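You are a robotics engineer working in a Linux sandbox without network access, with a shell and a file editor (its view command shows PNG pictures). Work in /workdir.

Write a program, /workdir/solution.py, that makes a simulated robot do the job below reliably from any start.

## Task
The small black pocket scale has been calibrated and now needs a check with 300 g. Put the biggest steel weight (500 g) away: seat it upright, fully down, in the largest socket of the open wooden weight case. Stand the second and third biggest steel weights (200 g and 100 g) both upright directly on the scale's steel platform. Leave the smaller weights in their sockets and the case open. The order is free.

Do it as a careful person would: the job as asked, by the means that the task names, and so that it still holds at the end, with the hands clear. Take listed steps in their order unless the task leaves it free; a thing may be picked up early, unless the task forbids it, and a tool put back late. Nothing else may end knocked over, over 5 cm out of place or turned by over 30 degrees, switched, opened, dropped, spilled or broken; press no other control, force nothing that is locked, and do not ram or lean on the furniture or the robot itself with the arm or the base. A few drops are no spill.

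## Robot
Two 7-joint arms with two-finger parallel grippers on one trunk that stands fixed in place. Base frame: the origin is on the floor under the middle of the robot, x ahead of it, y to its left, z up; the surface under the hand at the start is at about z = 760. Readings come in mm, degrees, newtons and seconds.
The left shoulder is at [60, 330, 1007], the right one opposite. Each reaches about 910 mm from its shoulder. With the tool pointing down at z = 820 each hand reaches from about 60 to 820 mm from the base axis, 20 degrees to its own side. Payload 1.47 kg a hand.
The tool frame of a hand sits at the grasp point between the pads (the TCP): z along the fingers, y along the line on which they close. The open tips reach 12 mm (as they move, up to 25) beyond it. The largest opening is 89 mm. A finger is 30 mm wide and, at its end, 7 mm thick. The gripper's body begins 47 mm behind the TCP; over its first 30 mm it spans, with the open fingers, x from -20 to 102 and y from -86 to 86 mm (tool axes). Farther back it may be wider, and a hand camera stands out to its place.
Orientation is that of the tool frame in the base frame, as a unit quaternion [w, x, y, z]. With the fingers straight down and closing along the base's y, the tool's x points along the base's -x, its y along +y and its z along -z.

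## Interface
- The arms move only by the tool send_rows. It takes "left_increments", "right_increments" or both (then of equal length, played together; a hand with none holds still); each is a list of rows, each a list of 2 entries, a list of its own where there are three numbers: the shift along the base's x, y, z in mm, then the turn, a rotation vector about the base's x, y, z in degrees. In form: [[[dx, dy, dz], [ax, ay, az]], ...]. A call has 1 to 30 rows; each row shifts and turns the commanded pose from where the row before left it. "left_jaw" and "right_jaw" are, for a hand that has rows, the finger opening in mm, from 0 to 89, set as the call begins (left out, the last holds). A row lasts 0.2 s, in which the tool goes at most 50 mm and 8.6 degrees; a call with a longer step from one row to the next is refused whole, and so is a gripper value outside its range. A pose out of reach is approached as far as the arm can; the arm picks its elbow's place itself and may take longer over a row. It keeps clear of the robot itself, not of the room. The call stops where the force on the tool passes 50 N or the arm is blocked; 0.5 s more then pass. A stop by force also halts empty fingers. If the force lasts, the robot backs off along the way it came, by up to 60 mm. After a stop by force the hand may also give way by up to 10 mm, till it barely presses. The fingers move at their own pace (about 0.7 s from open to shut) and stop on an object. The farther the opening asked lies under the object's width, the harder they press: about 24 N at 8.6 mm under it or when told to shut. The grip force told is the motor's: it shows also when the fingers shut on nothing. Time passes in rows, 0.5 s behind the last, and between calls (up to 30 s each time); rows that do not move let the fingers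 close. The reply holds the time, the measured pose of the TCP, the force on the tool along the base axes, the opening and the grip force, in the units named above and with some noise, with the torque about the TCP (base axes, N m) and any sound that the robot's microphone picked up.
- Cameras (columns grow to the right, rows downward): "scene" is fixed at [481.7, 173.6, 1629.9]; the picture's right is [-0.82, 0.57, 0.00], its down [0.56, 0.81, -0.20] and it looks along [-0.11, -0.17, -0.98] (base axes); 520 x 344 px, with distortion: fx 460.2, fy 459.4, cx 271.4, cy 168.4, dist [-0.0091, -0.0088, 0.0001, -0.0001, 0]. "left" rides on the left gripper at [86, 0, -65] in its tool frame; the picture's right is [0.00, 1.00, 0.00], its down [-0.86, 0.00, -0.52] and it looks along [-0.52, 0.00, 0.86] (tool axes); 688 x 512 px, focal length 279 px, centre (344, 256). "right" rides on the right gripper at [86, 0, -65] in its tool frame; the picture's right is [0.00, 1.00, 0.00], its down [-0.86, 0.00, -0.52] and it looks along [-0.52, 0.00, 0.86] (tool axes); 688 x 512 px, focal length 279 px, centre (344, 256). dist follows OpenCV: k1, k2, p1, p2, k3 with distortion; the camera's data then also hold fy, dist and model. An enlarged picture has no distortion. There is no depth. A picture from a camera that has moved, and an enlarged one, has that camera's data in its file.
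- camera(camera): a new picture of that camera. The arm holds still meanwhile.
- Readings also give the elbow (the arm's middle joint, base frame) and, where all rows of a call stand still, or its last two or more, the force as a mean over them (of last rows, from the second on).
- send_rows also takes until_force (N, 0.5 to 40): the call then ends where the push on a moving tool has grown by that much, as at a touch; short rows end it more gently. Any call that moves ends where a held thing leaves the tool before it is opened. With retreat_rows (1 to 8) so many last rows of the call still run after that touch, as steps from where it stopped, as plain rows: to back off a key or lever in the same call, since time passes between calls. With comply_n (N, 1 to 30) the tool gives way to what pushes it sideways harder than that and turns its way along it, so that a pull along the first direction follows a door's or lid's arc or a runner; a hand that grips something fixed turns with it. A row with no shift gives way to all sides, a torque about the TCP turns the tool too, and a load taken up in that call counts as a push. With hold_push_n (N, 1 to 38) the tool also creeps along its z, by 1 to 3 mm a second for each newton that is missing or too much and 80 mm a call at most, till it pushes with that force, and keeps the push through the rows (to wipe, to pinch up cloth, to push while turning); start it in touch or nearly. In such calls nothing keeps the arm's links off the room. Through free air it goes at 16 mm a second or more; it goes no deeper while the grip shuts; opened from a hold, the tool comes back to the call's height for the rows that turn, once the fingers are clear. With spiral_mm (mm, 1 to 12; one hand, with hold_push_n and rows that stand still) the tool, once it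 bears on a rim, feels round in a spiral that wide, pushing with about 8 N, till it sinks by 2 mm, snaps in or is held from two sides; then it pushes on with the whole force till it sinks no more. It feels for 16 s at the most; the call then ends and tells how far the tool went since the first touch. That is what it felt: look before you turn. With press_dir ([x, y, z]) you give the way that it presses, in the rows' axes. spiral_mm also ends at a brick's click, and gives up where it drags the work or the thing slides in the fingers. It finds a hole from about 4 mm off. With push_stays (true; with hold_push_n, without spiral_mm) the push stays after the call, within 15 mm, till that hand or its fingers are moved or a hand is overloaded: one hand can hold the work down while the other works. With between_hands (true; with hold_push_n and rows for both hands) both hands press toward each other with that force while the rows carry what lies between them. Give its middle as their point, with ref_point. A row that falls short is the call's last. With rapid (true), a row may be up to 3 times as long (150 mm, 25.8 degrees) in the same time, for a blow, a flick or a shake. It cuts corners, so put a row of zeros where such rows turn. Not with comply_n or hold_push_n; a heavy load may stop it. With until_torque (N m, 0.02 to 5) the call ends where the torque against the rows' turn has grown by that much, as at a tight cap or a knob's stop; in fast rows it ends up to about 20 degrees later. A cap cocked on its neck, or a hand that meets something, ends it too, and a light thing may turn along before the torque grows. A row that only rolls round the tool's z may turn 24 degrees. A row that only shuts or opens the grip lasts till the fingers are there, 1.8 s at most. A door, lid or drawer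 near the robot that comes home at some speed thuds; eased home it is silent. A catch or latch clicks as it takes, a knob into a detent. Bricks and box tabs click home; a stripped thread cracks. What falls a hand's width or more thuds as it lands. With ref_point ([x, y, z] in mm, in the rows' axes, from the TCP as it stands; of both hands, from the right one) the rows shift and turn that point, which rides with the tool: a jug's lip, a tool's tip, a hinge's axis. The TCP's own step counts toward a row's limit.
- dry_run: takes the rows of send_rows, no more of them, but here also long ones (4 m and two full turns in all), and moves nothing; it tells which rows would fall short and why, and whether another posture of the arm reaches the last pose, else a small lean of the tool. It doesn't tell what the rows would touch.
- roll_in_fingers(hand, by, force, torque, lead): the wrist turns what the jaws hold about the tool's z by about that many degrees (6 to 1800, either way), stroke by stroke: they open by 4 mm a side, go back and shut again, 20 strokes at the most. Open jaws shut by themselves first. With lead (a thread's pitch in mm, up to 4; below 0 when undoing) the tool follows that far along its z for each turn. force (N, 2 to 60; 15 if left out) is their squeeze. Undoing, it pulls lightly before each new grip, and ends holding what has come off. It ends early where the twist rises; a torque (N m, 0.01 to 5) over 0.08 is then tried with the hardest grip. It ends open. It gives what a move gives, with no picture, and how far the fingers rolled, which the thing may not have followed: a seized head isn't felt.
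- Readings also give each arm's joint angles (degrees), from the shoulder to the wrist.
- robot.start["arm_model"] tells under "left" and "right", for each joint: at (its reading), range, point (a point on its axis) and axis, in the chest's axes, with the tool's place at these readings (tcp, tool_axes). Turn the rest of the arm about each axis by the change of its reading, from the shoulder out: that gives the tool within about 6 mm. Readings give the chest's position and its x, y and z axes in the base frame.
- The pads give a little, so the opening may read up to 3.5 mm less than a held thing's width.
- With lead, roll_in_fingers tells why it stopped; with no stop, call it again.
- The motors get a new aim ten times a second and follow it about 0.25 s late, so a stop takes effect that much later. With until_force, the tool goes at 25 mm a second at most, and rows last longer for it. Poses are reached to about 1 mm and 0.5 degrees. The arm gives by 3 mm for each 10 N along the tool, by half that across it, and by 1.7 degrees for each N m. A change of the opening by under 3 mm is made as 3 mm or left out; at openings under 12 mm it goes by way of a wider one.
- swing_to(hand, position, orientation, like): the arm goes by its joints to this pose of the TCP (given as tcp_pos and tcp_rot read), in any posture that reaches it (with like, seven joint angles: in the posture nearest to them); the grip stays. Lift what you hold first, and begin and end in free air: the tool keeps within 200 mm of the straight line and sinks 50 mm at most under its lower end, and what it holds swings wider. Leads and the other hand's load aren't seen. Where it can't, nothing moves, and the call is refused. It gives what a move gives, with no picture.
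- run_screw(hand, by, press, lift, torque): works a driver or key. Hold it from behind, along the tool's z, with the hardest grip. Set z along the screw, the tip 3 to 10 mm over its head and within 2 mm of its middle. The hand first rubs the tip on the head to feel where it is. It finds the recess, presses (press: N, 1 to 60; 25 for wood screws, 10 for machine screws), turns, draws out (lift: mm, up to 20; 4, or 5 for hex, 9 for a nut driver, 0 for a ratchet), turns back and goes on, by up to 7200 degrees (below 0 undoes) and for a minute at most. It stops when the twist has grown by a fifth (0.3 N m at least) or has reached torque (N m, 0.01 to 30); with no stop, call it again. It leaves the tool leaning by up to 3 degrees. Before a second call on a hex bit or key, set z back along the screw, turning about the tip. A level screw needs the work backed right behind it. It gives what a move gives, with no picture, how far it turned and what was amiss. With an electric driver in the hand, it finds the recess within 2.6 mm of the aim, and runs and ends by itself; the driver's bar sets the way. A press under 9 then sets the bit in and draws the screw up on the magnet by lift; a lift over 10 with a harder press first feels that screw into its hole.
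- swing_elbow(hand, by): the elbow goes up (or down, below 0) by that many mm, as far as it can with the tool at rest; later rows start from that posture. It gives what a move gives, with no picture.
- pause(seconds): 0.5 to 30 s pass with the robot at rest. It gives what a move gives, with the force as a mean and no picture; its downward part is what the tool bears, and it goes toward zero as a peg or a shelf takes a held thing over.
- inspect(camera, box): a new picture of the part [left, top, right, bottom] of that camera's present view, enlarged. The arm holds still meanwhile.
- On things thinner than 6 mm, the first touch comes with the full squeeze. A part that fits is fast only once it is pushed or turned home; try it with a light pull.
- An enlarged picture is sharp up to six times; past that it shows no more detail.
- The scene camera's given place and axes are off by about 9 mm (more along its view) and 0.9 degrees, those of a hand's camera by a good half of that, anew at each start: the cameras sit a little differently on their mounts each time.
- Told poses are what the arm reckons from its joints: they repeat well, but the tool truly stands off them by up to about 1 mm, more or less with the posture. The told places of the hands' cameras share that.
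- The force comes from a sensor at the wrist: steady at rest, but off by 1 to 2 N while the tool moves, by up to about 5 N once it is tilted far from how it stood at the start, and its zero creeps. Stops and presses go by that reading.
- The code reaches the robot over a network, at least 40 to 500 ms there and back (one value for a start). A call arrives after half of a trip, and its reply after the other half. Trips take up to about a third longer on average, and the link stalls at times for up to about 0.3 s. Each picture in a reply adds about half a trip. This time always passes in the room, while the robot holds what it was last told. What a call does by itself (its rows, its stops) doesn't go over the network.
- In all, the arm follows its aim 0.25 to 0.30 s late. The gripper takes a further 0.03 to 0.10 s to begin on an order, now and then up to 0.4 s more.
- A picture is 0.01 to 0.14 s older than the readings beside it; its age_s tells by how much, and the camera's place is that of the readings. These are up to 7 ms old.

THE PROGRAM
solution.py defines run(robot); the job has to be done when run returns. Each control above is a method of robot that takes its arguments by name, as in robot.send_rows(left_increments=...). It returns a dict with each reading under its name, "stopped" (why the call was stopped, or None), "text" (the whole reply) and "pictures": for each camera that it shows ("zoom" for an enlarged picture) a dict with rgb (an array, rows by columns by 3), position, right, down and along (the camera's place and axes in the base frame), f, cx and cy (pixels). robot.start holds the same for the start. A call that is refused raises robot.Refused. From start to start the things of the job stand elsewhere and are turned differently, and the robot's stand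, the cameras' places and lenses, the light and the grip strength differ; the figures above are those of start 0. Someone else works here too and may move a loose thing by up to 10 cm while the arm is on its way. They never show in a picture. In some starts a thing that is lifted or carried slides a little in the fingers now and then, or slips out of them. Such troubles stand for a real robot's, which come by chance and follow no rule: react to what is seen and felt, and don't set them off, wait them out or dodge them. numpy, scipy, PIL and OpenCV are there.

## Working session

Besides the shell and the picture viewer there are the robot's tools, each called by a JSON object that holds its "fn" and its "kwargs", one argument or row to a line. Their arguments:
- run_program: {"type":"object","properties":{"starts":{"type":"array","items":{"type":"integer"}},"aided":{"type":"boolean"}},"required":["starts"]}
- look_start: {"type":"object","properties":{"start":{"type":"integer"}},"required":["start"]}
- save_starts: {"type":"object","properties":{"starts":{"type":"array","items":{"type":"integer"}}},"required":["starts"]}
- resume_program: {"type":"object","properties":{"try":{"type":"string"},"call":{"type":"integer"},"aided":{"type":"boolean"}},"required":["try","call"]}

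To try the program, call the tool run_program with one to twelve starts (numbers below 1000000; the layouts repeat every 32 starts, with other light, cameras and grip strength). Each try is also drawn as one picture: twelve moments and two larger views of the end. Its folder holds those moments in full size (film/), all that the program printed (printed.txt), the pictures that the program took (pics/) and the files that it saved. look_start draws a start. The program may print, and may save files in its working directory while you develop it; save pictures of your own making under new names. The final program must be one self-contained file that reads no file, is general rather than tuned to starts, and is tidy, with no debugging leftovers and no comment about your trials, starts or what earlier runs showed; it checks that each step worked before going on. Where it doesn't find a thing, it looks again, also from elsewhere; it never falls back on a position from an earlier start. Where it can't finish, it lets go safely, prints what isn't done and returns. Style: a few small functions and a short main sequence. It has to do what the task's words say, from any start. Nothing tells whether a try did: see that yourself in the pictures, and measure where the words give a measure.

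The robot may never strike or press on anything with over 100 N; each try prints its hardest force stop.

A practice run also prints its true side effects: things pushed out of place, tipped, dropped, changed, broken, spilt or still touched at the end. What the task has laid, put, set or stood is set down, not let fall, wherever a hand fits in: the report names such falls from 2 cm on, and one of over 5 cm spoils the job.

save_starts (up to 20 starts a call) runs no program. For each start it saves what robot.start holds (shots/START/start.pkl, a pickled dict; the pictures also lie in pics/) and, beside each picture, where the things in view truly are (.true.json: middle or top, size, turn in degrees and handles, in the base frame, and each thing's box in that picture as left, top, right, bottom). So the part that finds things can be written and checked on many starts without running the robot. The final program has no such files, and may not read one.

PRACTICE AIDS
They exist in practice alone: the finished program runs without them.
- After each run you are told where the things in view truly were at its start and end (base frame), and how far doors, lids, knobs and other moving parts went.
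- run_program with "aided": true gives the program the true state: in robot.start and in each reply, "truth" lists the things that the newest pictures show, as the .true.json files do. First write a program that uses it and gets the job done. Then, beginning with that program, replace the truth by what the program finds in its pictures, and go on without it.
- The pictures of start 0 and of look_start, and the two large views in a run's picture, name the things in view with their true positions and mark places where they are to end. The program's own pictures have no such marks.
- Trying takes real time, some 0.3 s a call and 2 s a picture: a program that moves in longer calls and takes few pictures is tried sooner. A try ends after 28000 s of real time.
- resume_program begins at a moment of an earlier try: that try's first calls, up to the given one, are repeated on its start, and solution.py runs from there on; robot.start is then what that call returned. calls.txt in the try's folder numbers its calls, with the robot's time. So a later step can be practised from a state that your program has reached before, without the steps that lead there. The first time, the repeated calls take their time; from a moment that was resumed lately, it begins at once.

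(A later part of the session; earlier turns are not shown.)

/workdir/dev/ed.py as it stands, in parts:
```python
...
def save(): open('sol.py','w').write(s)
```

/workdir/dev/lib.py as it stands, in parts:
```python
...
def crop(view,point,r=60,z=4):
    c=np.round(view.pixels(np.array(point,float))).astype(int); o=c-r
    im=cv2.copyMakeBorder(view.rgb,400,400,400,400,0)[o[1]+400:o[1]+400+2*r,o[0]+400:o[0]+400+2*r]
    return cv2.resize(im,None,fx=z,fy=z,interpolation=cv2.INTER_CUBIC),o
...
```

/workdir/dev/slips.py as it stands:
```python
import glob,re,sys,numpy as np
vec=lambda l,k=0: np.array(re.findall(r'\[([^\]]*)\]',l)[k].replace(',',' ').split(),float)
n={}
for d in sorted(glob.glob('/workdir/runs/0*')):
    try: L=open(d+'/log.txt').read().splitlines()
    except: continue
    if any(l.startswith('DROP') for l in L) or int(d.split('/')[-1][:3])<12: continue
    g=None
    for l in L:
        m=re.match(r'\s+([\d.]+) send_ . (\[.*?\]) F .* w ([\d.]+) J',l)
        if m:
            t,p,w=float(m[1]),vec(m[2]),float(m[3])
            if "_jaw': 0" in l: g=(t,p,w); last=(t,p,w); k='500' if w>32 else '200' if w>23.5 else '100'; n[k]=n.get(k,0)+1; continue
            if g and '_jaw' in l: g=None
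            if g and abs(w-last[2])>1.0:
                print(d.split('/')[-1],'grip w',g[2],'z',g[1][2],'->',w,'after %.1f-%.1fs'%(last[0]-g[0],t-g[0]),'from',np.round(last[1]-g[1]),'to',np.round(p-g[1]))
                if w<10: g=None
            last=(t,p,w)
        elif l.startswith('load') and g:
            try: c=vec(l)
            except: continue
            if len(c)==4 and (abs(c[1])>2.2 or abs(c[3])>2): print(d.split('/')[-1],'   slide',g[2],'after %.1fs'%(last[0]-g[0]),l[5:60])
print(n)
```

```bash
cd /workdir/runs; for s in 2001 2100 2265 2067; do echo $s; ls 035_start$s/pics | grep png | tr '\n' ' '; echo; done; cat 035_start2001/pics/$(ls 035_start2001/pics | grep json | tail -1)
```

```text
2001
000_left.png 000_right.png 000_scene.png 005_left.png 006_right.png 010_left.png 012_left.png 014_left.png 017_left.png 019_left.png 021_left.png 027_left.png 033_left.png 037_left.png 049_left.png 052_left.png 054_left.png 059_left.png 066_left.png 072_left.png 083_left.png 085_left.png 088_left.png 093_left.png 098_left.png 103_left.png 107_left.png 117_left.png 119_left.png 122_left.png 124_left.png 
2100
000_left.png 000_right.png 000_scene.png 007_left.png 008_right.png 012_left.png 014_left.png 017_left.png 019_left.png 022_left.png 024_left.png 030_left.png 036_left.png 040_left.png 053_left.png 055_left.png 058_left.png 063_left.png 069_left.png 075_left.png 086_left.png 088_left.png 091_left.png 096_left.png 101_left.png 108_left.png 110_left.png 112_left.png 114_left.png 120_left.png 126_left.png 132_left.png 142_left.png 144_left.png 146_left.png 148_left.png 
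2265
000_left.png 000_right.png 000_scene.png 007_left.png 008_right.png 012_left.png 014_left.png 016_left.png 019_left.png 021_left.png 023_left.png 029_left.png 035_left.png 039_left.png 052_left.png 054_left.png 056_left.png 061_left.png 068_left.png 074_left.png 085_left.png 087_left.png 089_left.png 094_left.png 100_left.png 108_left.png 110_left.png 113_left.png 115_left.png 118_left.png 120_left.png 122_left.png 125_left.png 127_left.png 129_left.png 135_left.png 141_left.png 143_left.png 153_left.png 155_left.png 157_left.png 160_left.png 
2067
000_left.png 000_right.png 000_scene.png 006_left.png 007_right.png 011_left.png 013_left.png 016_left.png 018_left.png 021_left.png 023_left.png 029_left.png 035_left.png 039_left.png 052_left.png 054_left.png 056_left.png 062_left.png 068_left.png 076_left.png 079_left.png 081_left.png 083_left.png 086_left.png 088_left.png 090_left.png 093_left.png 095_left.png 097_left.png 100_left.png 102_left.png 104_left.png 111_left.png 116_left.png 119_left.png 129_left.png 131_left.png 133_left.png 138_left.png 144_left.png 149_left.png 159_left.png 161_left.png 163_left.png 165_left.png 
{"position": [396.8, 150.1, 975.2], "right": [-0.0019, 1.0, -0.0024], "down": [0.6922, 0.003, 0.7217], "along": [0.7217, -0.0004, -0.6922], "f": 279.4, "cx": 344.0, "cy": 256.0, "age_s": 0.014}
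```

```bash
cd /workdir/runs; cat > /tmp/m.py <<'E'
import sys
from PIL import Image, ImageDraw
rows=[('2001',[93,98,103,107]),('2100',[96,101,108,114]),('2265',[94,100,108,129])]
W,H=344,300
im=Image.new('RGB',(W*4,H*len(rows)))
for r,(s,ns) in enumerate(rows):
    for c,n in enumerate(ns):
        p=Image.open(f'035_start{s}/pics/{n:03d}_left.png').crop((172,120,516,420))
        ImageDraw.Draw(p).text((4,4),f'{s} {n}',fill=(255,255,0))
        im.paste(p,(c*W,r*H))
im.save('/tmp/m.png')
E
python /tmp/m.py; python ../dev/slips.py | tail -50
```

```text
022_start0    slide 37.6 after 56.8s 500 g [-0.1   5.73 -1.39 21.5 ] 0.9
022_start16    slide 37.9 after 1.3s 500 g [ -0.8  -11.31   0.     0.  ] 0.9
022_start16    slide 37.9 after 77.8s 500 g [-0.24 -2.73  0.98 -0.53] 0.68
022_start16    slide 37.6 after 34.4s 500 g [-0.12 -0.19  2.69 18.27] 0.52
022_start16    slide 37.6 after 78.2s 500 g [-0.41 -5.08  1.01 11.26] 0.86
022_start16    slide 37.6 after 15.8s 500 g [-0.29 -3.94  3.32 -1.02] 0.69
022_start16    slide 37.6 after 18.5s 500 g [ 1.52 -3.92  0.    0.  ] 0.82
022_start16    slide 37.6 after 48.2s 500 g [-0.73  3.42 -0.72 12.54] 0.7
022_start16    slide 37.6 after 15.9s 500 g [ 0.92 -5.13 -0.53 -4.31] 0.72
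022_start16    slide 37.6 after 48.3s 500 g [ 0.84  0.25  1.08 15.25] 0.69
022_start16    slide 37.6 after 58.4s 500 g [-1.12 -1.87 -0.36 -2.08] 0.77
022_start16    slide 37.6 after 43.9s 500 g [-0.19  3.78 -0.87 14.97] 0.7
022_start16    slide 37.6 after 15.8s 500 g [ 0.42 -1.97  1.13 -3.23] 0.8
022_start16    slide 37.6 after 77.2s 500 g [  0.31  -7.12  -0.23 -10.3 ] 0.62
022_start16    slide 37.6 after 109.8s 500 g [-0.2  -0.09  0.57  2.31] 0.75
022_start16    slide 37.6 after 117.5s 500 g [-0.07 -0.28  0.57  2.22] 0.74
022_start3    slide 38.0 after 29.7s 500 g [ 0.83 -0.23 -0.41 -6.42] 0.63
022_start3    slide 38.0 after 31.9s 500 g [-0.08  0.25  0.79 13.5 ] 0.52
022_start3    slide 38.0 after 48.0s 500 g [ 0.07 -2.84  0.    0.  ] 0.52
022_start3    slide 38.0 after 62.8s 500 g [ 0.38  2.68  2.03 14.15] 0.66
022_start3    slide 37.6 after 32.7s 500 g [0.27 0.04 0.89 8.9 ] 0.53
023_start30    slide 24.8 after 19.6s 200 g [-0.55 -1.79 -0.83 -4.07] 0.76
023_start30    slide 19.5 after 20.3s 100 g [-0.09 -2.38  0.    0.  ] 0.79
023_start5    slide 38.2 after 1.1s 500 g [-1.16  2.99  0.    0.  ] 0.84
023_start5    slide 38.2 after 11.6s 500 g [ 1.32 -2.57  0.    0.  ] 0.82
023_start5 grip w 27.7 z 828.2 -> 0.0 after 0.0-1.4s from [0. 0. 0.] to [ 0.  0. 22.]
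023_start5    slide 24.8 after 19.7s 200 g [-0.49 -3.2   0.    0.  ] 0.79
023_start5 grip w 19.4 z 824.1 -> 0.0 after 1.8-5.3s from [-1. -0. 26.] to [-54.   2.  27.]
024_start13 grip w 38.0 z 841.8 -> 0.0 after 1.0-8.5s from [-0. -1.  8.] to [  -6. -122.   13.]
024_start14    slide 38.1 after 5.1s 500 g [  0.66 -12.73   0.     0.  ] 0.33
024_start14    slide 38.1 after 13.9s 500 g [  0.   -12.94   0.     0.  ] 0.37
024_start14    slide 38.1 after 23.4s 500 g [-0.17  0.57 -2.26  2.13] 0.75
024_start17    slide 38.1 after 12.9s 500 g [ 0.67 -1.95  1.94 -2.47] 0.51
026_start24    slide 38.0 after 12.3s 500 g [ 0.   -2.48  0.    0.  ] 0.63
026_start24    slide 24.9 after 20.4s 200 g [ 0.09 -4.25  0.    0.  ] 0.69
026_start26    slide 20.8 after 1.8s 100 g [ 0.84  0.62  0.02 -4.17] 0.61
026_start27    slide 19.5 after 20.9s 100 g [-0.15 -2.79  0.    0.  ] 1.0
026_start28    slide 38.0 after 11.7s 500 g [ 0.07 -2.58  0.    0.  ] 0.87
026_start28    slide 24.9 after 19.9s 200 g [ 0.31 -8.54  0.    0.  ] 0.89
026_start31 grip w 27.3 z 828.1 -> 0.0 after 0.0-2.3s from [0. 0. 0.] to [ 0. -0. 30.]
026_start31    slide 27.9 after 1.5s 200 g [-0.81  0.03 -1.94 -7.3 ] 0.59
026_start31    slide 27.9 after 19.5s 200 g [ 0.46 -3.79 -2.08  8.97] 0.53
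026_start31 grip w 22.0 z 821.8 -> 19.5 after 1.7-9.3s from [ 0.  0. 28.] to [-53.  79.   0.]
026_start31    slide 22.0 after 10.4s 100 g [-0.27 -2.81  0.    0.  ] 0.81
028_start1268    slide 38.1 after 11.4s 500 g [ 0.   -6.28  0.    0.  ] 1.1
028_start1268 grip w 24.8 z 829.5 -> 0.0 after 0.0-1.4s from [0. 0. 0.] to [ 1.  0. 24.]
028_start1334 grip w 26.5 z 827.6 -> 24.8 after 0.0-1.8s from [0. 0. 0.] to [-0. -1. 28.]
028_start1334    slide 22.1 after 1.7s 100 g [-0.24  2.69 -2.93 -0.36] 0.73
033_start1268    slide 37.4 after 1.1s 500 g [  1.13 -13.78   0.     0.  ] 0.52
{'500': 47, '200': 21, '100': 21}
```

View /tmp/m.png

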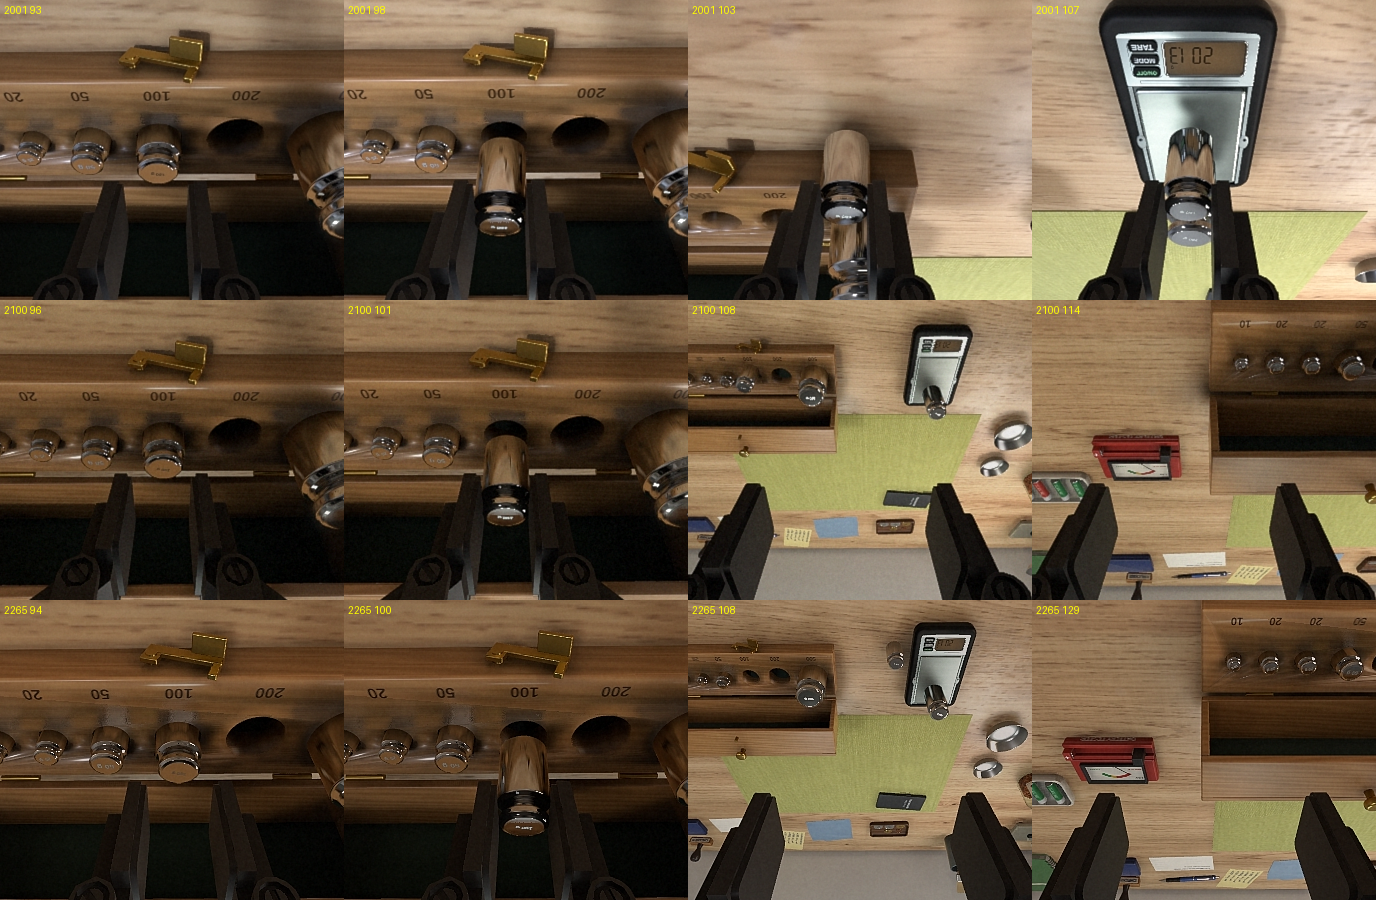

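{"fn": "run_program", "kwargs": {
  "starts": [3005,3038,3071,3104,3137,3170,3203,3236,3269,3302]
}}

```text
start 3005: the program ran to its end; ended at 216 s after 102 calls; force stops 0; side effects: none; picture: runs/036_start3005/film.png
truly, at the start (base frame, mm): calibration weight middle [584.0, 352.0, 814.0], turned -90.0 degrees; five hundred gram socket top [573.0, 181.0, 766.0], turned -90.0 degrees; two hundred gram weight middle [573.0, 134.0, 790.0], turned -109.0 degrees; pocket scale platform top [584.0, 352.0, 781.0], turned -90.0 degrees; hundred gram weight middle [573.0, 94.0, 788.0], turned -98.0 degrees; ten gram weight middle [573.0, -22.0, 787.0], turned -54.0 degrees; twenty gram weight middle [573.0, 4.0, 787.0], turned -65.0 degrees; twenty gram weight middle [573.0, 31.0, 787.0], turned -76.0 degrees; fifty gram weight middle [573.0, 60.0, 787.0], turned -87.0 degrees; weight case lid middle [641.0, 82.0, 820.0], turned to 92.0 degrees (shut 0.0, open 92.0); case hook middle [531.0, 99.0, 775.0], turned to 70.0 degrees (shut 0.0, open 70.0); weight case middle [570.0, 82.0, 773.0], turned -90.0 degrees; tare key middle [521.0, 332.0, 779.0], slid to -0.0 (shut 0.0, open 1.0); mode key middle [528.0, 332.0, 780.0], slid to -0.0 (shut 0.0, open 1.0); power key middle [534.0, 332.0, 779.0], slid to -0.0 (shut 0.0, open 1.0); pocket scale middle [570.0, 352.0, 771.0], turned -90.0 degrees
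truly, at the end (base frame, mm): calibration weight middle [573.0, 180.0, 799.0], turned -94.0 degrees; five hundred gram socket top [573.0, 181.0, 766.0], turned -90.0 degrees; two hundred gram weight middle [602.0, 352.0, 806.0], turned -110.0 degrees; pocket scale platform top [584.0, 352.0, 781.0], turned -90.0 degrees; hundred gram weight middle [565.0, 352.0, 801.0], turned -98.0 degrees; power key middle [534.0, 332.0, 779.0], slid to -0.0 (shut 0.0, open 1.0); mode key middle [528.0, 332.0, 779.0], slid to -0.0 (shut 0.0, open 1.0); tare key middle [521.0, 332.0, 779.0], slid to -0.0 (shut 0.0, open 1.0); pocket scale middle [570.0, 352.0, 771.0], turned -90.0 degrees; weighing dish middle [705.0, 425.0, 771.0], turned -90.0 degrees; case hook middle [531.0, 99.0, 775.0], turned to 70.0 degrees (shut 0.0, open 70.0); weight case lid middle [641.0, 82.0, 820.0], turned to 92.0 degrees (shut 0.0, open 92.0); weight case middle [570.0, 82.0, 773.0], turned -90.0 degrees; small weighing dish middle [800.0, 425.0, 768.0], turned -90.0 degrees; fifty gram weight middle [573.0, 60.0, 787.0], turned -87.0 degrees; twenty gram weight middle [573.0, 31.0, 787.0], turned -76.0 degrees
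truly, parts that move: weight case lid turns from 0 (shut) to 92 (open) degrees: 92 at the start, 92 to 92 on the way, 92 at the end; case hook turns from 0 (shut) to 70 (open) degrees: 70 at the start, 70 to 70 on the way, 70 at the end; tare key slides from 0 (shut) to 1 (open) mm: -0 at the start, -0 to -0 on the way, -0 at the end; mode key slides from 0 (shut) to 1 (open) mm: -0 at the start, -0 to -0 on the way, -0 at the end; power key slides from 0 (shut) to 1 (open) mm: -0 at the start, -0 to -0 on the way, -0 at the end; tester slider slides from 0 (shut) to 20 (open) mm: 0 at the start, 0 to 0 on the way, 0 at the end
Done.

start 3038: the program ran to its end; ended at 173 s after 100 calls; force stops 0; side effects: none; picture: runs/036_start3038/film.png
truly, at the start (base frame, mm): calibration weight middle [534.0, 139.0, 814.0], turned -90.0 degrees; five hundred gram socket top [523.0, -32.0, 766.0], turned -90.0 degrees; two hundred gram weight middle [523.0, -79.0, 790.0], turned -109.0 degrees; pocket scale platform top [534.0, 139.0, 781.0], turned -90.0 degrees; hundred gram weight middle [523.0, -119.0, 788.0], turned -98.0 degrees; tare key middle [471.0, 119.0, 779.0], slid to -0.0 (shut 0.0, open 1.0); mode key middle [478.0, 119.0, 780.0], slid to -0.0 (shut 0.0, open 1.0); power key middle [484.0, 119.0, 780.0], slid to -0.0 (shut 0.0, open 1.0); pocket scale middle [520.0, 139.0, 771.0], turned -90.0 degrees; case hook middle [481.0, -114.0, 775.0], turned to 70.0 degrees (shut 0.0, open 70.0); fifty gram weight middle [523.0, -153.0, 787.0], turned -87.0 degrees; weight case lid middle [590.0, -131.0, 820.0], turned to 92.0 degrees (shut 0.0, open 92.0); twenty gram weight middle [523.0, -182.0, 787.0], turned -76.0 degrees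; weight case middle [520.0, -131.0, 773.0], turned -90.0 degrees; twenty gram weight middle [523.0, -209.0, 787.0], turned -65.0 degrees; ten gram weight middle [523.0, -235.0, 787.0], turned -54.0 degrees
truly, at the end (base frame, mm): calibration weight middle [524.0, -32.0, 799.0], turned -90.0 degrees; five hundred gram socket top [523.0, -32.0, 766.0], turned -90.0 degrees; two hundred gram weight middle [554.0, 139.0, 806.0], turned -110.0 degrees; pocket scale platform top [534.0, 139.0, 781.0], turned -90.0 degrees; hundred gram weight middle [516.0, 138.0, 801.0], turned -98.0 degrees; power key middle [484.0, 119.0, 779.0], slid to -0.0 (shut 0.0, open 1.0); mode key middle [478.0, 119.0, 779.0], slid to -0.0 (shut 0.0, open 1.0); tare key middle [471.0, 119.0, 779.0], slid to -0.0 (shut 0.0, open 1.0); pocket scale middle [520.0, 139.0, 771.0], turned -90.0 degrees; case hook middle [481.0, -114.0, 775.0], turned to 70.0 degrees (shut 0.0, open 70.0); weight case lid middle [591.0, -131.0, 820.0], turned to 92.0 degrees (shut 0.0, open 92.0); weight case middle [520.0, -131.0, 773.0], turned -90.0 degrees; fifty gram weight middle [523.0, -153.0, 787.0], turned -87.0 degrees; woven mat middle [780.0, 130.0, 761.0], its own corners [[615.0, 360.0, 761.0], [615.0, -100.0, 761.0], [945.0, -100.0, 761.0], [945.0, 360.0, 761.0]], 100% lying open; twenty gram weight middle [523.0, -182.0, 787.0], turned -76.0 degrees; weighing dish middle [655.0, 425.0, 771.0], turned -90.0 degrees
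truly, parts that move: tare key slides from 0 (shut) to 1 (open) mm: -0 at the start, -0 to -0 on the way, -0 at the end; mode key slides from 0 (shut) to 1 (open) mm: -0 at the start, -0 to -0 on the way, -0 at the end; power key slides from 0 (shut) to 1 (open) mm: -0 at the start, -0 to -0 on the way, -0 at the end; case hook turns from 0 (shut) to 70 (open) degrees: 70 at the start, 70 to 70 on the way, 70 at the end; weight case lid turns from 0 (shut) to 92 (open) degrees: 92 at the start, 92 to 92 on the way, 92 at the end; tester slider slides from 0 (shut) to 20 (open) mm: 0 at the start, 0 to 0 on the way, 0 at the end; right work table drawer slides from 0 (shut) to 661 (open) mm: 0 at the start, 0 to 0 on the way, 0 at the end
Done.

start 3071: the program ran to its end; ended at 184 s after 116 calls; force stops 0; side effects: none; picture: runs/036_start3071/film.png
truly, at the start (base frame, mm): calibration weight middle [534.0, 139.0, 814.0], turned -90.0 degrees; five hundred gram socket top [523.0, -32.0, 766.0], turned -90.0 degrees; two hundred gram weight middle [523.0, -79.0, 790.0], turned -109.0 degrees; pocket scale platform top [534.0, 139.0, 781.0], turned -90.0 degrees; hundred gram weight middle [523.0, -119.0, 788.0], turned -98.0 degrees; tare key middle [471.0, 119.0, 779.0], slid to -0.0 (shut 0.0, open 1.0); mode key middle [478.0, 119.0, 779.0], slid to -0.0 (shut 0.0, open 1.0); power key middle [484.0, 119.0, 779.0], slid to -0.0 (shut 0.0, open 1.0); pocket scale middle [520.0, 139.0, 771.0], turned -90.0 degrees; case hook middle [481.0, -114.0, 775.0], turned to 70.0 degrees (shut 0.0, open 70.0); fifty gram weight middle [523.0, -153.0, 787.0], turned -87.0 degrees; weight case lid middle [590.0, -131.0, 820.0], turned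 to 92.0 degrees (shut 0.0, open 92.0); twenty gram weight middle [523.0, -182.0, 787.0], turned -76.0 degrees; twenty gram weight middle [523.0, -209.0, 787.0], turned -65.0 degrees; weight case middle [520.0, -131.0, 773.0], turned -90.0 degrees; ten gram weight middle [523.0, -235.0, 787.0], turned -54.0 degrees
truly, at the end (base frame, mm): calibration weight middle [523.0, -33.0, 799.0], turned -90.0 degrees; five hundred gram socket top [523.0, -32.0, 766.0], turned -90.0 degrees; two hundred gram weight middle [553.0, 138.0, 806.0], turned -110.0 degrees; pocket scale platform top [534.0, 139.0, 781.0], turned -90.0 degrees; hundred gram weight middle [515.0, 139.0, 801.0], turned -98.0 degrees; power key middle [484.0, 119.0, 779.0], slid to -0.0 (shut 0.0, open 1.0); mode key middle [478.0, 119.0, 779.0], slid to -0.0 (shut 0.0, open 1.0); tare key middle [471.0, 119.0, 779.0], slid to -0.0 (shut 0.0, open 1.0); pocket scale middle [520.0, 139.0, 771.0], turned -90.0 degrees; case hook middle [481.0, -114.0, 775.0], turned to 70.0 degrees (shut 0.0, open 70.0); weight case lid middle [591.0, -131.0, 820.0], turned to 92.0 degrees (shut 0.0, open 92.0); weight case middle [520.0, -131.0, 773.0], turned -90.0 degrees; fifty gram weight middle [523.0, -153.0, 787.0], turned -87.0 degrees; woven mat middle [780.0, 130.0, 761.0], its own corners [[615.0, 360.0, 761.0], [615.0, -100.0, 761.0], [945.0, -100.0, 761.0], [945.0, 360.0, 761.0]], 100% lying open; twenty gram weight middle [523.0, -182.0, 787.0], turned -76.0 degrees; weighing dish middle [655.0, 425.0, 771.0], turned -90.0 degrees
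truly, parts that move: tare key slides from 0 (shut) to 1 (open) mm: -0 at the start, -0 to -0 on the way, -0 at the end; mode key slides from 0 (shut) to 1 (open) mm: -0 at the start, -0 to -0 on the way, -0 at the end; power key slides from 0 (shut) to 1 (open) mm: -0 at the start, -0 to -0 on the way, -0 at the end; case hook turns from 0 (shut) to 70 (open) degrees: 70 at the start, 70 to 70 on the way, 70 at the end; weight case lid turns from 0 (shut) to 92 (open) degrees: 92 at the start, 92 to 92 on the way, 92 at the end; right work table drawer slides from 0 (shut) to 661 (open) mm: 0 at the start, 0 to 0 on the way, 0 at the end
The 500 g weight: it did not go all the way down.
The 500 g weight: it did not go all the way down.
Done.

start 3104: the program ran to its end; ended at 262 s after 156 calls; force stops 0; side effects: none; picture: runs/036_start3104/film.png
truly, at the start (base frame, mm): calibration weight middle [534.0, 196.0, 814.0], turned -90.0 degrees; five hundred gram socket top [523.0, 25.0, 766.0], turned -90.0 degrees; two hundred gram weight middle [523.0, -22.0, 790.0], turned -109.0 degrees; pocket scale platform top [534.0, 196.0, 781.0], turned -90.0 degrees; hundred gram weight middle [523.0, -61.0, 788.0], turned -98.0 degrees; case hook middle [481.0, -57.0, 775.0], turned to 70.0 degrees (shut 0.0, open 70.0); fifty gram weight middle [523.0, -95.0, 787.0], turned -87.0 degrees; twenty gram weight middle [523.0, -125.0, 787.0], turned -76.0 degrees; twenty gram weight middle [523.0, -152.0, 787.0], turned -65.0 degrees; weight case lid middle [591.0, -74.0, 820.0], turned to 92.0 degrees (shut 0.0, open 92.0); ten gram weight middle [523.0, -178.0, 787.0], turned -54.0 degrees; weight case middle [520.0, -74.0, 773.0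], turned -90.0 degrees; tare key middle [471.0, 176.0, 779.0], slid to -0.0 (shut 0.0, open 1.0); mode key middle [478.0, 176.0, 779.0], slid to -0.0 (shut 0.0, open 1.0); power key middle [484.0, 176.0, 779.0], slid to -0.0 (shut 0.0, open 1.0); pocket scale middle [520.0, 196.0, 771.0], turned -90.0 degrees
truly, at the end (base frame, mm): calibration weight middle [523.0, 24.0, 799.0], turned -90.0 degrees; five hundred gram socket top [523.0, 25.0, 766.0], turned -90.0 degrees; two hundred gram weight middle [553.0, 195.0, 806.0], turned -118.0 degrees; pocket scale platform top [534.0, 196.0, 781.0], turned -90.0 degrees; hundred gram weight middle [516.0, 195.0, 801.0], turned -96.0 degrees; mode key middle [478.0, 176.0, 779.0], slid to -0.0 (shut 0.0, open 1.0); power key middle [484.0, 176.0, 779.0], slid to -0.0 (shut 0.0, open 1.0); tare key middle [471.0, 176.0, 779.0], slid to -0.0 (shut 0.0, open 1.0); pocket scale middle [520.0, 196.0, 771.0], turned -90.0 degrees; weighing dish middle [655.0, 325.0, 771.0], turned -90.0 degrees; case hook middle [481.0, -57.0, 775.0], turned to 70.0 degrees (shut 0.0, open 70.0); weight case lid middle [591.0, -74.0, 820.0], turned to 92.0 degrees (shut 0.0, open 92.0); weight case middle [520.0, -74.0, 773.0], turned -90.0 degrees; fifty gram weight middle [523.0, -96.0, 787.0], turned -87.0 degrees; small weighing dish middle [750.0, 325.0, 768.0], turned -90.0 degrees; twenty gram weight middle [523.0, -125.0, 787.0], turned -76.0 degrees
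truly, parts that move: case hook turns from 0 (shut) to 70 (open) degrees: 70 at the start, 70 to 70 on the way, 70 at the end; weight case lid turns from 0 (shut) to 92 (open) degrees: 92 at the start, 92 to 92 on the way, 92 at the end; tare key slides from 0 (shut) to 1 (open) mm: -0 at the start, -0 to -0 on the way, -0 at the end; mode key slides from 0 (shut) to 1 (open) mm: -0 at the start, -0 to -0 on the way, -0 at the end; power key slides from 0 (shut) to 1 (open) mm: -0 at the start, -0 to -0 on the way, -0 at the end; tester slider slides from 0 (shut) to 20 (open) mm: 0 at the start, 0 to 0 on the way, 0 at the end; right work table drawer slides from 0 (shut) to 661 (open) mm: 0 at the start, 0 to 0 on the way, 0 at the end
The 200 g weight: it slipped in the fingers.
The 100 g weight: it slipped in the fingers.
Done.

start 3137: the program ran to its end; ended at 194 s after 100 calls; force stops 0; side effects: none; picture: runs/036_start3137/film.png
truly, at the start (base frame, mm): calibration weight middle [634.0, 44.0, 814.0], turned -90.0 degrees; five hundred gram socket top [623.0, -127.0, 766.0], turned -90.0 degrees; two hundred gram weight middle [623.0, -174.0, 790.0], turned -109.0 degrees; pocket scale platform top [634.0, 44.0, 781.0], turned -90.0 degrees; hundred gram weight middle [623.0, -213.0, 788.0], turned -98.0 degrees; tare key middle [571.0, 24.0, 780.0], slid to -0.0 (shut 0.0, open 1.0); mode key middle [578.0, 24.0, 780.0], slid to -0.0 (shut 0.0, open 1.0); power key middle [584.0, 24.0, 780.0], slid to -0.0 (shut 0.0, open 1.0); pocket scale middle [620.0, 44.0, 771.0], turned -90.0 degrees; case hook middle [581.0, -209.0, 775.0], turned to 70.0 degrees (shut 0.0, open 70.0); fifty gram weight middle [623.0, -247.0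, 787.0], turned -87.0 degrees; weight case middle [620.0, -226.0, 773.0], turned -90.0 degrees; twenty gram weight middle [623.0, -277.0, 787.0], turned -76.0 degrees; twenty gram weight middle [623.0, -304.0, 787.0], turned -65.0 degrees; weight case lid middle [691.0, -226.0, 820.0], turned to 92.0 degrees (shut 0.0, open 92.0)
truly, at the end (base frame, mm): calibration weight middle [623.0, -127.0, 799.0], turned -90.0 degrees; five hundred gram socket top [623.0, -127.0, 766.0], turned -90.0 degrees; two hundred gram weight middle [653.0, 44.0, 806.0], turned -109.0 degrees; pocket scale platform top [634.0, 44.0, 781.0], turned -90.0 degrees; hundred gram weight middle [616.0, 45.0, 801.0], turned -98.0 degrees; power key middle [584.0, 24.0, 779.0], slid to -0.0 (shut 0.0, open 1.0); mode key middle [578.0, 24.0, 779.0], slid to -0.0 (shut 0.0, open 1.0); tare key middle [571.0, 24.0, 779.0], slid to -0.0 (shut 0.0, open 1.0); pocket scale middle [620.0, 44.0, 771.0], turned -90.0 degrees; case hook middle [581.0, -209.0, 775.0], turned to 70.0 degrees (shut 0.0, open 70.0); weight case lid middle [691.0, -226.0, 820.0], turned to 92.0 degrees (shut 0.0, open 92.0); weight case middle [620.0, -226.0, 773.0], turned -90.0 degrees; fifty gram weight middle [623.0, -248.0, 787.0], turned -87.0 degrees; woven mat middle [880.0, 30.0, 761.0], its own corners [[715.0, 260.0, 761.0], [715.0, -200.0, 761.0], [1045.0, -200.0, 761.0], [1045.0, 260.0, 761.0]], 100% lying open; twenty gram weight middle [623.0, -277.0, 787.0], turned -76.0 degrees; weighing dish middle [755.0, 325.0, 771.0], turned -90.0 degrees
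truly, parts that move: tare key slides from 0 (shut) to 1 (open) mm: -0 at the start, -0 to -0 on the way, -0 at the end; mode key slides from 0 (shut) to 1 (open) mm: -0 at the start, -0 to -0 on the way, -0 at the end; power key slides from 0 (shut) to 1 (open) mm: -0 at the start, -0 to -0 on the way, -0 at the end; case hook turns from 0 (shut) to 70 (open) degrees: 70 at the start, 70 to 70 on the way, 70 at the end; weight case lid turns from 0 (shut) to 92 (open) degrees: 92 at the start, 92 to 92 on the way, 92 at the end; tester slider slides from 0 (shut) to 20 (open) mm: 0 at the start, 0 to 0 on the way, 0 at the end; right work table drawer slides from 0 (shut) to 661 (open) mm: 0 at the start, 0 to 0 on the way, 0 at the end
Done.

start 3170: the program ran to its end; ended at 175 s after 100 calls; force stops 0; side effects: none; picture: runs/036_start3170/film.png
truly, at the start (base frame, mm): calibration weight middle [684.0, 58.0, 814.0], turned -90.0 degrees; five hundred gram socket top [673.0, -113.0, 766.0], turned -90.0 degrees; two hundred gram weight middle [673.0, -160.0, 790.0], turned -109.0 degrees; pocket scale platform top [684.0, 58.0, 781.0], turned -90.0 degrees; hundred gram weight middle [673.0, -199.0, 788.0], turned -98.0 degrees; tare key middle [621.0, 38.0, 779.0], slid to -0.0 (shut 0.0, open 1.0); mode key middle [628.0, 38.0, 779.0], slid to -0.0 (shut 0.0, open 1.0); power key middle [634.0, 38.0, 779.0], slid to -0.0 (shut 0.0, open 1.0); pocket scale middle [670.0, 58.0, 771.0], turned -90.0 degrees; case hook middle [631.0, -195.0, 775.0], turned to 70.0 degrees (shut 0.0, open 70.0); fifty gram weight middle [673.0, -233.0, 787.0], turned -87.0 degrees
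truly, at the end (base frame, mm): calibration weight middle [673.0, -113.0, 799.0], turned -90.0 degrees; five hundred gram socket top [673.0, -113.0, 766.0], turned -90.0 degrees; two hundred gram weight middle [702.0, 58.0, 806.0], turned -109.0 degrees; pocket scale platform top [684.0, 58.0, 781.0], turned -90.0 degrees; hundred gram weight middle [665.0, 59.0, 801.0], turned -97.0 degrees; power key middle [634.0, 38.0, 779.0], slid to -0.0 (shut 0.0, open 1.0); mode key middle [628.0, 38.0, 779.0], slid to -0.0 (shut 0.0, open 1.0); tare key middle [621.0, 38.0, 779.0], slid to -0.0 (shut 0.0, open 1.0); pocket scale middle [670.0, 58.0, 771.0], turned -90.0 degrees; case hook middle [631.0, -195.0, 775.0], turned to 70.0 degrees (shut 0.0, open 70.0); weight case lid middle [741.0, -212.0, 820.0], turned to 92.0 degrees (shut 0.0, open 92.0); weight case middle [670.0, -212.0, 773.0], turned -90.0 degrees; fifty gram weight middle [673.0, -233.0, 787.0], turned -87.0 degrees; woven mat middle [930.0, 80.0, 761.0], its own corners [[765.0, 310.0, 761.0], [765.0, -150.0, 761.0], [1095.0, -150.0, 761.0], [1095.0, 310.0, 761.0]], 100% lying open; twenty gram weight middle [673.0, -263.0, 787.0], turned -76.0 degrees; twenty gram weight middle [673.0, -290.0, 787.0], turned -65.0 degrees
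truly, parts that move: tare key slides from 0 (shut) to 1 (open) mm: -0 at the start, -0 to -0 on the way, -0 at the end; mode key slides from 0 (shut) to 1 (open) mm: -0 at the start, -0 to -0 on the way, -0 at the end; power key slides from 0 (shut) to 1 (open) mm: -0 at the start, -0 to -0 on the way, -0 at the end; case hook turns from 0 (shut) to 70 (open) degrees: 70 at the start, 70 to 70 on the way, 70 at the end; weight case lid turns from 0 (shut) to 92 (open) degrees: 92 at the start, 92 to 92 on the way, 92 at the end; right work table drawer slides from 0 (shut) to 661 (open) mm: 0 at the start, 0 to 0 on the way, 0 at the end
Done.

start 3203: the program ran to its end; ended at 166 s after 100 calls; force stops 0; side effects: none; picture: runs/036_start3203/film.png
truly, at the start (base frame, mm): calibration weight middle [452.0, 100.0, 814.0], turned -90.0 degrees; five hundred gram socket top [441.0, -71.0, 766.0], turned -90.0 degrees; two hundred gram weight middle [441.0, -118.0, 790.0], turned -109.0 degrees; pocket scale platform top [452.0, 100.0, 781.0], turned -90.0 degrees; hundred gram weight middle [441.0, -157.0, 788.0], turned -98.0 degrees; weight case lid middle [508.0, -170.0, 820.0], turned to 92.0 degrees (shut 0.0, open 92.0); tare key middle [389.0, 80.0, 779.0], slid to -0.0 (shut 0.0, open 1.0); mode key middle [396.0, 80.0, 779.0], slid to -0.0 (shut 0.0, open 1.0); power key middle [402.0, 80.0, 779.0], slid to -0.0 (shut 0.0, open 1.0); case hook middle [399.0, -153.0, 775.0], turned to 70.0 degrees (shut 0.0, open 70.0); fifty gram weight middle [441.0, -192.0, 787.0], turned -87.0 degrees; pocket scale middle [438.0, 100.0, 771.0], turned -90.0 degrees; twenty gram weight middle [441.0, -221.0, 787.0], turned -76.0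 degrees; weight case middle [438.0, -170.0, 773.0], turned -90.0 degrees; twenty gram weight middle [441.0, -248.0, 787.0], turned -65.0 degrees; ten gram weight middle [441.0, -274.0, 787.0], turned -54.0 degrees
truly, at the end (base frame, mm): calibration weight middle [442.0, -71.0, 799.0], turned -90.0 degrees; five hundred gram socket top [441.0, -71.0, 766.0], turned -90.0 degrees; two hundred gram weight middle [470.0, 99.0, 806.0], turned -109.0 degrees; pocket scale platform top [452.0, 100.0, 781.0], turned -90.0 degrees; hundred gram weight middle [433.0, 100.0, 801.0], turned -98.0 degrees; mode key middle [396.0, 80.0, 779.0], slid to -0.0 (shut 0.0, open 1.0); power key middle [402.0, 80.0, 779.0], slid to -0.0 (shut 0.0, open 1.0); tare key middle [389.0, 80.0, 779.0], slid to -0.0 (shut 0.0, open 1.0); pocket scale middle [438.0, 100.0, 771.0], turned -90.0 degrees; case hook middle [399.0, -153.0, 775.0], turned to 70.0 degrees (shut 0.0, open 70.0); weight case lid middle [509.0, -170.0, 820.0], turned to 92.0 degrees (shut 0.0, open 92.0); weight case middle [438.0, -170.0, 773.0], turned -90.0 degrees; fifty gram weight middle [441.0, -192.0, 787.0], turned -87.0 degrees; twenty gram weight middle [441.0, -221.0, 787.0], turned -76.0 degrees; twenty gram weight middle [441.0, -248.0, 787.0], turned -65.0 degrees; ten gram weight middle [441.0, -274.0, 787.0], turned -54.0 degrees
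truly, parts that move: weight case lid turns from 0 (shut) to 92 (open) degrees: 92 at the start, 92 to 92 on the way, 92 at the end; tare key slides from 0 (shut) to 1 (open) mm: -0 at the start, -0 to -0 on the way, -0 at the end; mode key slides from 0 (shut) to 1 (open) mm: -0 at the start, -0 to -0 on the way, -0 at the end; power key slides from 0 (shut) to 1 (open) mm: -0 at the start, -0 to -0 on the way, -0 at the end; case hook turns from 0 (shut) to 70 (open) degrees: 70 at the start, 70 to 70 on the way, 70 at the end; tester slider slides from 0 (shut) to 20 (open) mm: 0 at the start, 0 to 0 on the way, 0 at the end
Done.

start 3236: the program ran to its end; ended at 170 s after 101 calls; force stops 0; side effects: none; picture: runs/036_start3236/film.png
truly, at the start (base frame, mm): calibration weight middle [534.0, 248.0, 814.0], turned -90.0 degrees; five hundred gram socket top [523.0, 77.0, 766.0], turned -90.0 degrees; two hundred gram weight middle [523.0, 30.0, 790.0], turned -109.0 degrees; pocket scale platform top [534.0, 248.0, 781.0], turned -90.0 degrees; hundred gram weight middle [523.0, -10.0, 788.0], turned -98.0 degrees; twenty gram weight middle [523.0, -73.0, 787.0], turned -76.0 degrees; twenty gram weight middle [523.0, -100.0, 787.0], turned -65.0 degrees; fifty gram weight middle [523.0, -44.0, 787.0], turned -87.0 degrees; case hook middle [481.0, -5.0, 775.0], turned to 70.0 degrees (shut 0.0, open 70.0); ten gram weight middle [523.0, -126.0, 787.0], turned -54.0 degrees; weight case lid middle [591.0, -22.0, 820.0], turned to 92.0 degrees (shut 0.0, open 92.0); weight case middle [520.0, -22.0, 773.0], turned -90.0 degrees; tare key middle [471.0, 228.0, 779.0], slid to -0.0 (shut 0.0, open 1.0); mode key middle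 [478.0, 228.0, 779.0], slid to -0.0 (shut 0.0, open 1.0); power key middle [484.0, 228.0, 779.0], slid to -0.0 (shut 0.0, open 1.0); pocket scale middle [520.0, 248.0, 771.0], turned -90.0 degrees
truly, at the end (base frame, mm): calibration weight middle [523.0, 76.0, 799.0], turned -90.0 degrees; five hundred gram socket top [523.0, 77.0, 766.0], turned -90.0 degrees; two hundred gram weight middle [552.0, 248.0, 806.0], turned -109.0 degrees; pocket scale platform top [534.0, 248.0, 781.0], turned -90.0 degrees; hundred gram weight middle [516.0, 248.0, 801.0], turned -98.0 degrees; power key middle [484.0, 228.0, 779.0], slid to -0.0 (shut 0.0, open 1.0); mode key middle [478.0, 228.0, 779.0], slid to -0.0 (shut 0.0, open 1.0); tare key middle [471.0, 228.0, 779.0], slid to -0.0 (shut 0.0, open 1.0); pocket scale middle [520.0, 248.0, 771.0], turned -90.0 degrees; weighing dish middle [655.0, 325.0, 771.0], turned -90.0 degrees; case hook middle [481.0, -5.0, 775.0], turned to 70.0 degrees (shut 0.0, open 70.0); weight case lid middle [591.0, -22.0, 820.0], turned to 92.0 degrees (shut 0.0, open 92.0); weight case middle [520.0, -22.0, 773.0], turned -90.0 degrees; small weighing dish middle [750.0, 325.0, 768.0], turned -90.0 degrees; fifty gram weight middle [523.0, -44.0, 787.0], turned -87.0 degrees; twenty gram weight middle [523.0, -73.0, 787.0], turned -76.0 degrees
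truly, parts that move: case hook turns from 0 (shut) to 70 (open) degrees: 70 at the start, 70 to 70 on the way, 70 at the end; weight case lid turns from 0 (shut) to 92 (open) degrees: 92 at the start, 92 to 92 on the way, 92 at the end; tare key slides from 0 (shut) to 1 (open) mm: -0 at the start, -0 to -0 on the way, -0 at the end; mode key slides from 0 (shut) to 1 (open) mm: -0 at the start, -0 to -0 on the way, -0 at the end; power key slides from 0 (shut) to 1 (open) mm: -0 at the start, -0 to -0 on the way, -0 at the end
Done.

start 3269: the program ran to its end; ended at 241 s after 120 calls; force stops 0; side effects: none; picture: runs/036_start3269/film.png
truly, at the start (base frame, mm): calibration weight middle [634.0, -14.0, 814.0], turned -90.0 degrees; five hundred gram socket top [623.0, -185.0, 766.0], turned -90.0 degrees; two hundred gram weight middle [623.0, -232.0, 790.0], turned -109.0 degrees; pocket scale platform top [634.0, -14.0, 781.0], turned -90.0 degrees; hundred gram weight middle [623.0, -271.0, 788.0], turned -98.0 degrees; twenty gram weight middle [623.0, -335.0, 787.0], turned -76.0 degrees; twenty gram weight middle [623.0, -362.0, 787.0], turned -65.0 degrees; fifty gram weight middle [623.0, -305.0, 787.0], turned -87.0 degrees; case hook middle [581.0, -267.0, 775.0], turned to 70.0 degrees (shut 0.0, open 70.0); ten gram weight middle [623.0, -388.0, 787.0], turned -54.0 degrees; weight case middle [620.0, -284.0, 773.0], turned -90.0 degrees; weight case lid middle [691.0, -284.0, 820.0], turned to 92.0 degrees (shut 0.0, open 92.0); wash bowl middle [600.0, -555.0, 788.0], turned -90.0 degrees; tare key middle [571.0, -34.0, 779.0], slid to -0.0 (shut 0.0, open 1.0); mode key middle [578.0, -34.0, 779.0], slid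 to -0.0 (shut 0.0, open 1.0); power key middle [584.0, -34.0, 779.0], slid to -0.0 (shut 0.0, open 1.0)
truly, at the end (base frame, mm): calibration weight middle [624.0, -185.0, 799.0], turned -90.0 degrees; five hundred gram socket top [623.0, -185.0, 766.0], turned -90.0 degrees; two hundred gram weight middle [653.0, -14.0, 806.0], turned -114.0 degrees; pocket scale platform top [634.0, -14.0, 781.0], turned -90.0 degrees; hundred gram weight middle [615.0, -14.0, 801.0], turned -98.0 degrees; power key middle [584.0, -34.0, 779.0], slid to -0.0 (shut 0.0, open 1.0); mode key middle [578.0, -34.0, 779.0], slid to -0.0 (shut 0.0, open 1.0); tare key middle [571.0, -34.0, 779.0], slid to -0.0 (shut 0.0, open 1.0); pocket scale middle [620.0, -14.0, 771.0], turned -90.0 degrees; case hook middle [581.0, -267.0, 775.0], turned to 70.0 degrees (shut 0.0, open 70.0); weight case lid middle [691.0, -284.0, 820.0], turned to 92.0 degrees (shut 0.0, open 92.0); weight case middle [620.0, -284.0, 773.0], turned -90.0 degrees; fifty gram weight middle [623.0, -305.0, 787.0], turned -87.0 degrees; twenty gram weight middle [623.0, -335.0, 787.0], turned -76.0 degrees; woven mat middle [880.0, 80.0, 761.0], its own corners [[715.0, 310.0, 761.0], [715.0, -150.0, 761.0], [1045.0, -150.0, 761.0], [1045.0, 310.0, 761.0]], 100% lying open; battery tester middle [766.0, -270.0, 770.0], turned -90.0 degrees
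truly, parts that move: case hook turns from 0 (shut) to 70 (open) degrees: 70 at the start, 70 to 70 on the way, 70 at the end; weight case lid turns from 0 (shut) to 92 (open) degrees: 92 at the start, 92 to 92 on the way, 92 at the end; tare key slides from 0 (shut) to 1 (open) mm: -0 at the start, -0 to -0 on the way, -0 at the end; mode key slides from 0 (shut) to 1 (open) mm: -0 at the start, -0 to -0 on the way, -0 at the end; power key slides from 0 (shut) to 1 (open) mm: -0 at the start, -0 to -0 on the way, -0 at the end; right work table drawer slides from 0 (shut) to 661 (open) mm: 0 at the start, 0 to 0 on the way, 0 at the end
The 200 g weight: it slipped in the fingers.
Done.

start 3302: the program ran to its end; ended at 245 s after 131 calls; force stops 0; side effects: none; picture: runs/036_start3302/film.png
truly, at the start (base frame, mm): calibration weight middle [634.0, -12.0, 814.0], turned -90.0 degrees; five hundred gram socket top [623.0, -183.0, 766.0], turned -90.0 degrees; two hundred gram weight middle [623.0, -230.0, 790.0], turned -109.0 degrees; pocket scale platform top [634.0, -12.0, 781.0], turned -90.0 degrees; hundred gram weight middle [623.0, -270.0, 788.0], turned -98.0 degrees; pocket scale middle [620.0, -12.0, 771.0], turned -90.0 degrees; case hook middle [581.0, -265.0, 775.0], turned to 70.0 degrees (shut 0.0, open 70.0); fifty gram weight middle [623.0, -304.0, 787.0], turned -87.0 degrees; twenty gram weight middle [623.0, -333.0, 787.0], turned -76.0 degrees; twenty gram weight middle [623.0, -360.0, 787.0], turned -65.0 degrees; weight case middle [620.0, -282.0, 773.0], turned -90.0 degrees; ten gram weight middle [623.0, -386.0, 787.0], turned -54.0 degrees; weight case lid middle [690.0, -282.0, 820.0], turned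 to 92.0 degrees (shut 0.0, open 92.0)
truly, at the end (base frame, mm): calibration weight middle [624.0, -183.0, 799.0], turned -91.0 degrees; five hundred gram socket top [623.0, -183.0, 766.0], turned -90.0 degrees; two hundred gram weight middle [653.0, -12.0, 806.0], turned -141.0 degrees; pocket scale platform top [634.0, -12.0, 781.0], turned -90.0 degrees; hundred gram weight middle [616.0, -11.0, 801.0], turned -97.0 degrees; mode key middle [578.0, -32.0, 779.0], slid to -0.0 (shut 0.0, open 1.0); power key middle [584.0, -32.0, 779.0], slid to -0.0 (shut 0.0, open 1.0); tare key middle [571.0, -32.0, 779.0], slid to -0.0 (shut 0.0, open 1.0); pocket scale middle [620.0, -12.0, 771.0], turned -90.0 degrees; case hook middle [581.0, -265.0, 775.0], turned to 70.0 degrees (shut 0.0, open 70.0); weight case lid middle [690.0, -282.0, 820.0], turned to 92.0 degrees (shut 0.0, open 92.0); weight case middle [620.0, -282.0, 773.0], turned -90.0 degrees; fifty gram weight middle [623.0, -304.0, 787.0], turned -87.0 degrees; woven mat middle [880.0, 30.0, 761.0], its own corners [[715.0, 260.0, 761.0], [715.0, -200.0, 761.0], [1045.0, -200.0, 761.0], [1045.0, 260.0, 761.0]], 100% lying open; twenty gram weight middle [623.0, -333.0, 787.0], turned -76.0 degrees; tester slider middle [744.0, -287.0, 777.0], slid to 0.0 (shut 0.0, open 20.0)
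truly, parts that move: case hook turns from 0 (shut) to 70 (open) degrees: 70 at the start, 70 to 70 on the way, 70 at the end; weight case lid turns from 0 (shut) to 92 (open) degrees: 92 at the start, 92 to 92 on the way, 92 at the end; tester slider slides from 0 (shut) to 20 (open) mm: 0 at the start, 0 to 0 on the way, 0 at the end; tare key slides from 0 (shut) to 1 (open) mm: -0 at the start, -0 to -0 on the way, -0 at the end; mode key slides from 0 (shut) to 1 (open) mm: -0 at the start, -0 to -0 on the way, -0 at the end; power key slides from 0 (shut) to 1 (open) mm: -0 at the start, -0 to -0 on the way, -0 at the end; right work table drawer slides from 0 (shut) to 661 (open) mm: 0 at the start, 0 to 0 on the way, 0 at the end
The 500 g weight: it slipped in the fingers.
The 200 g weight: it slipped in the fingers.
Done.
```

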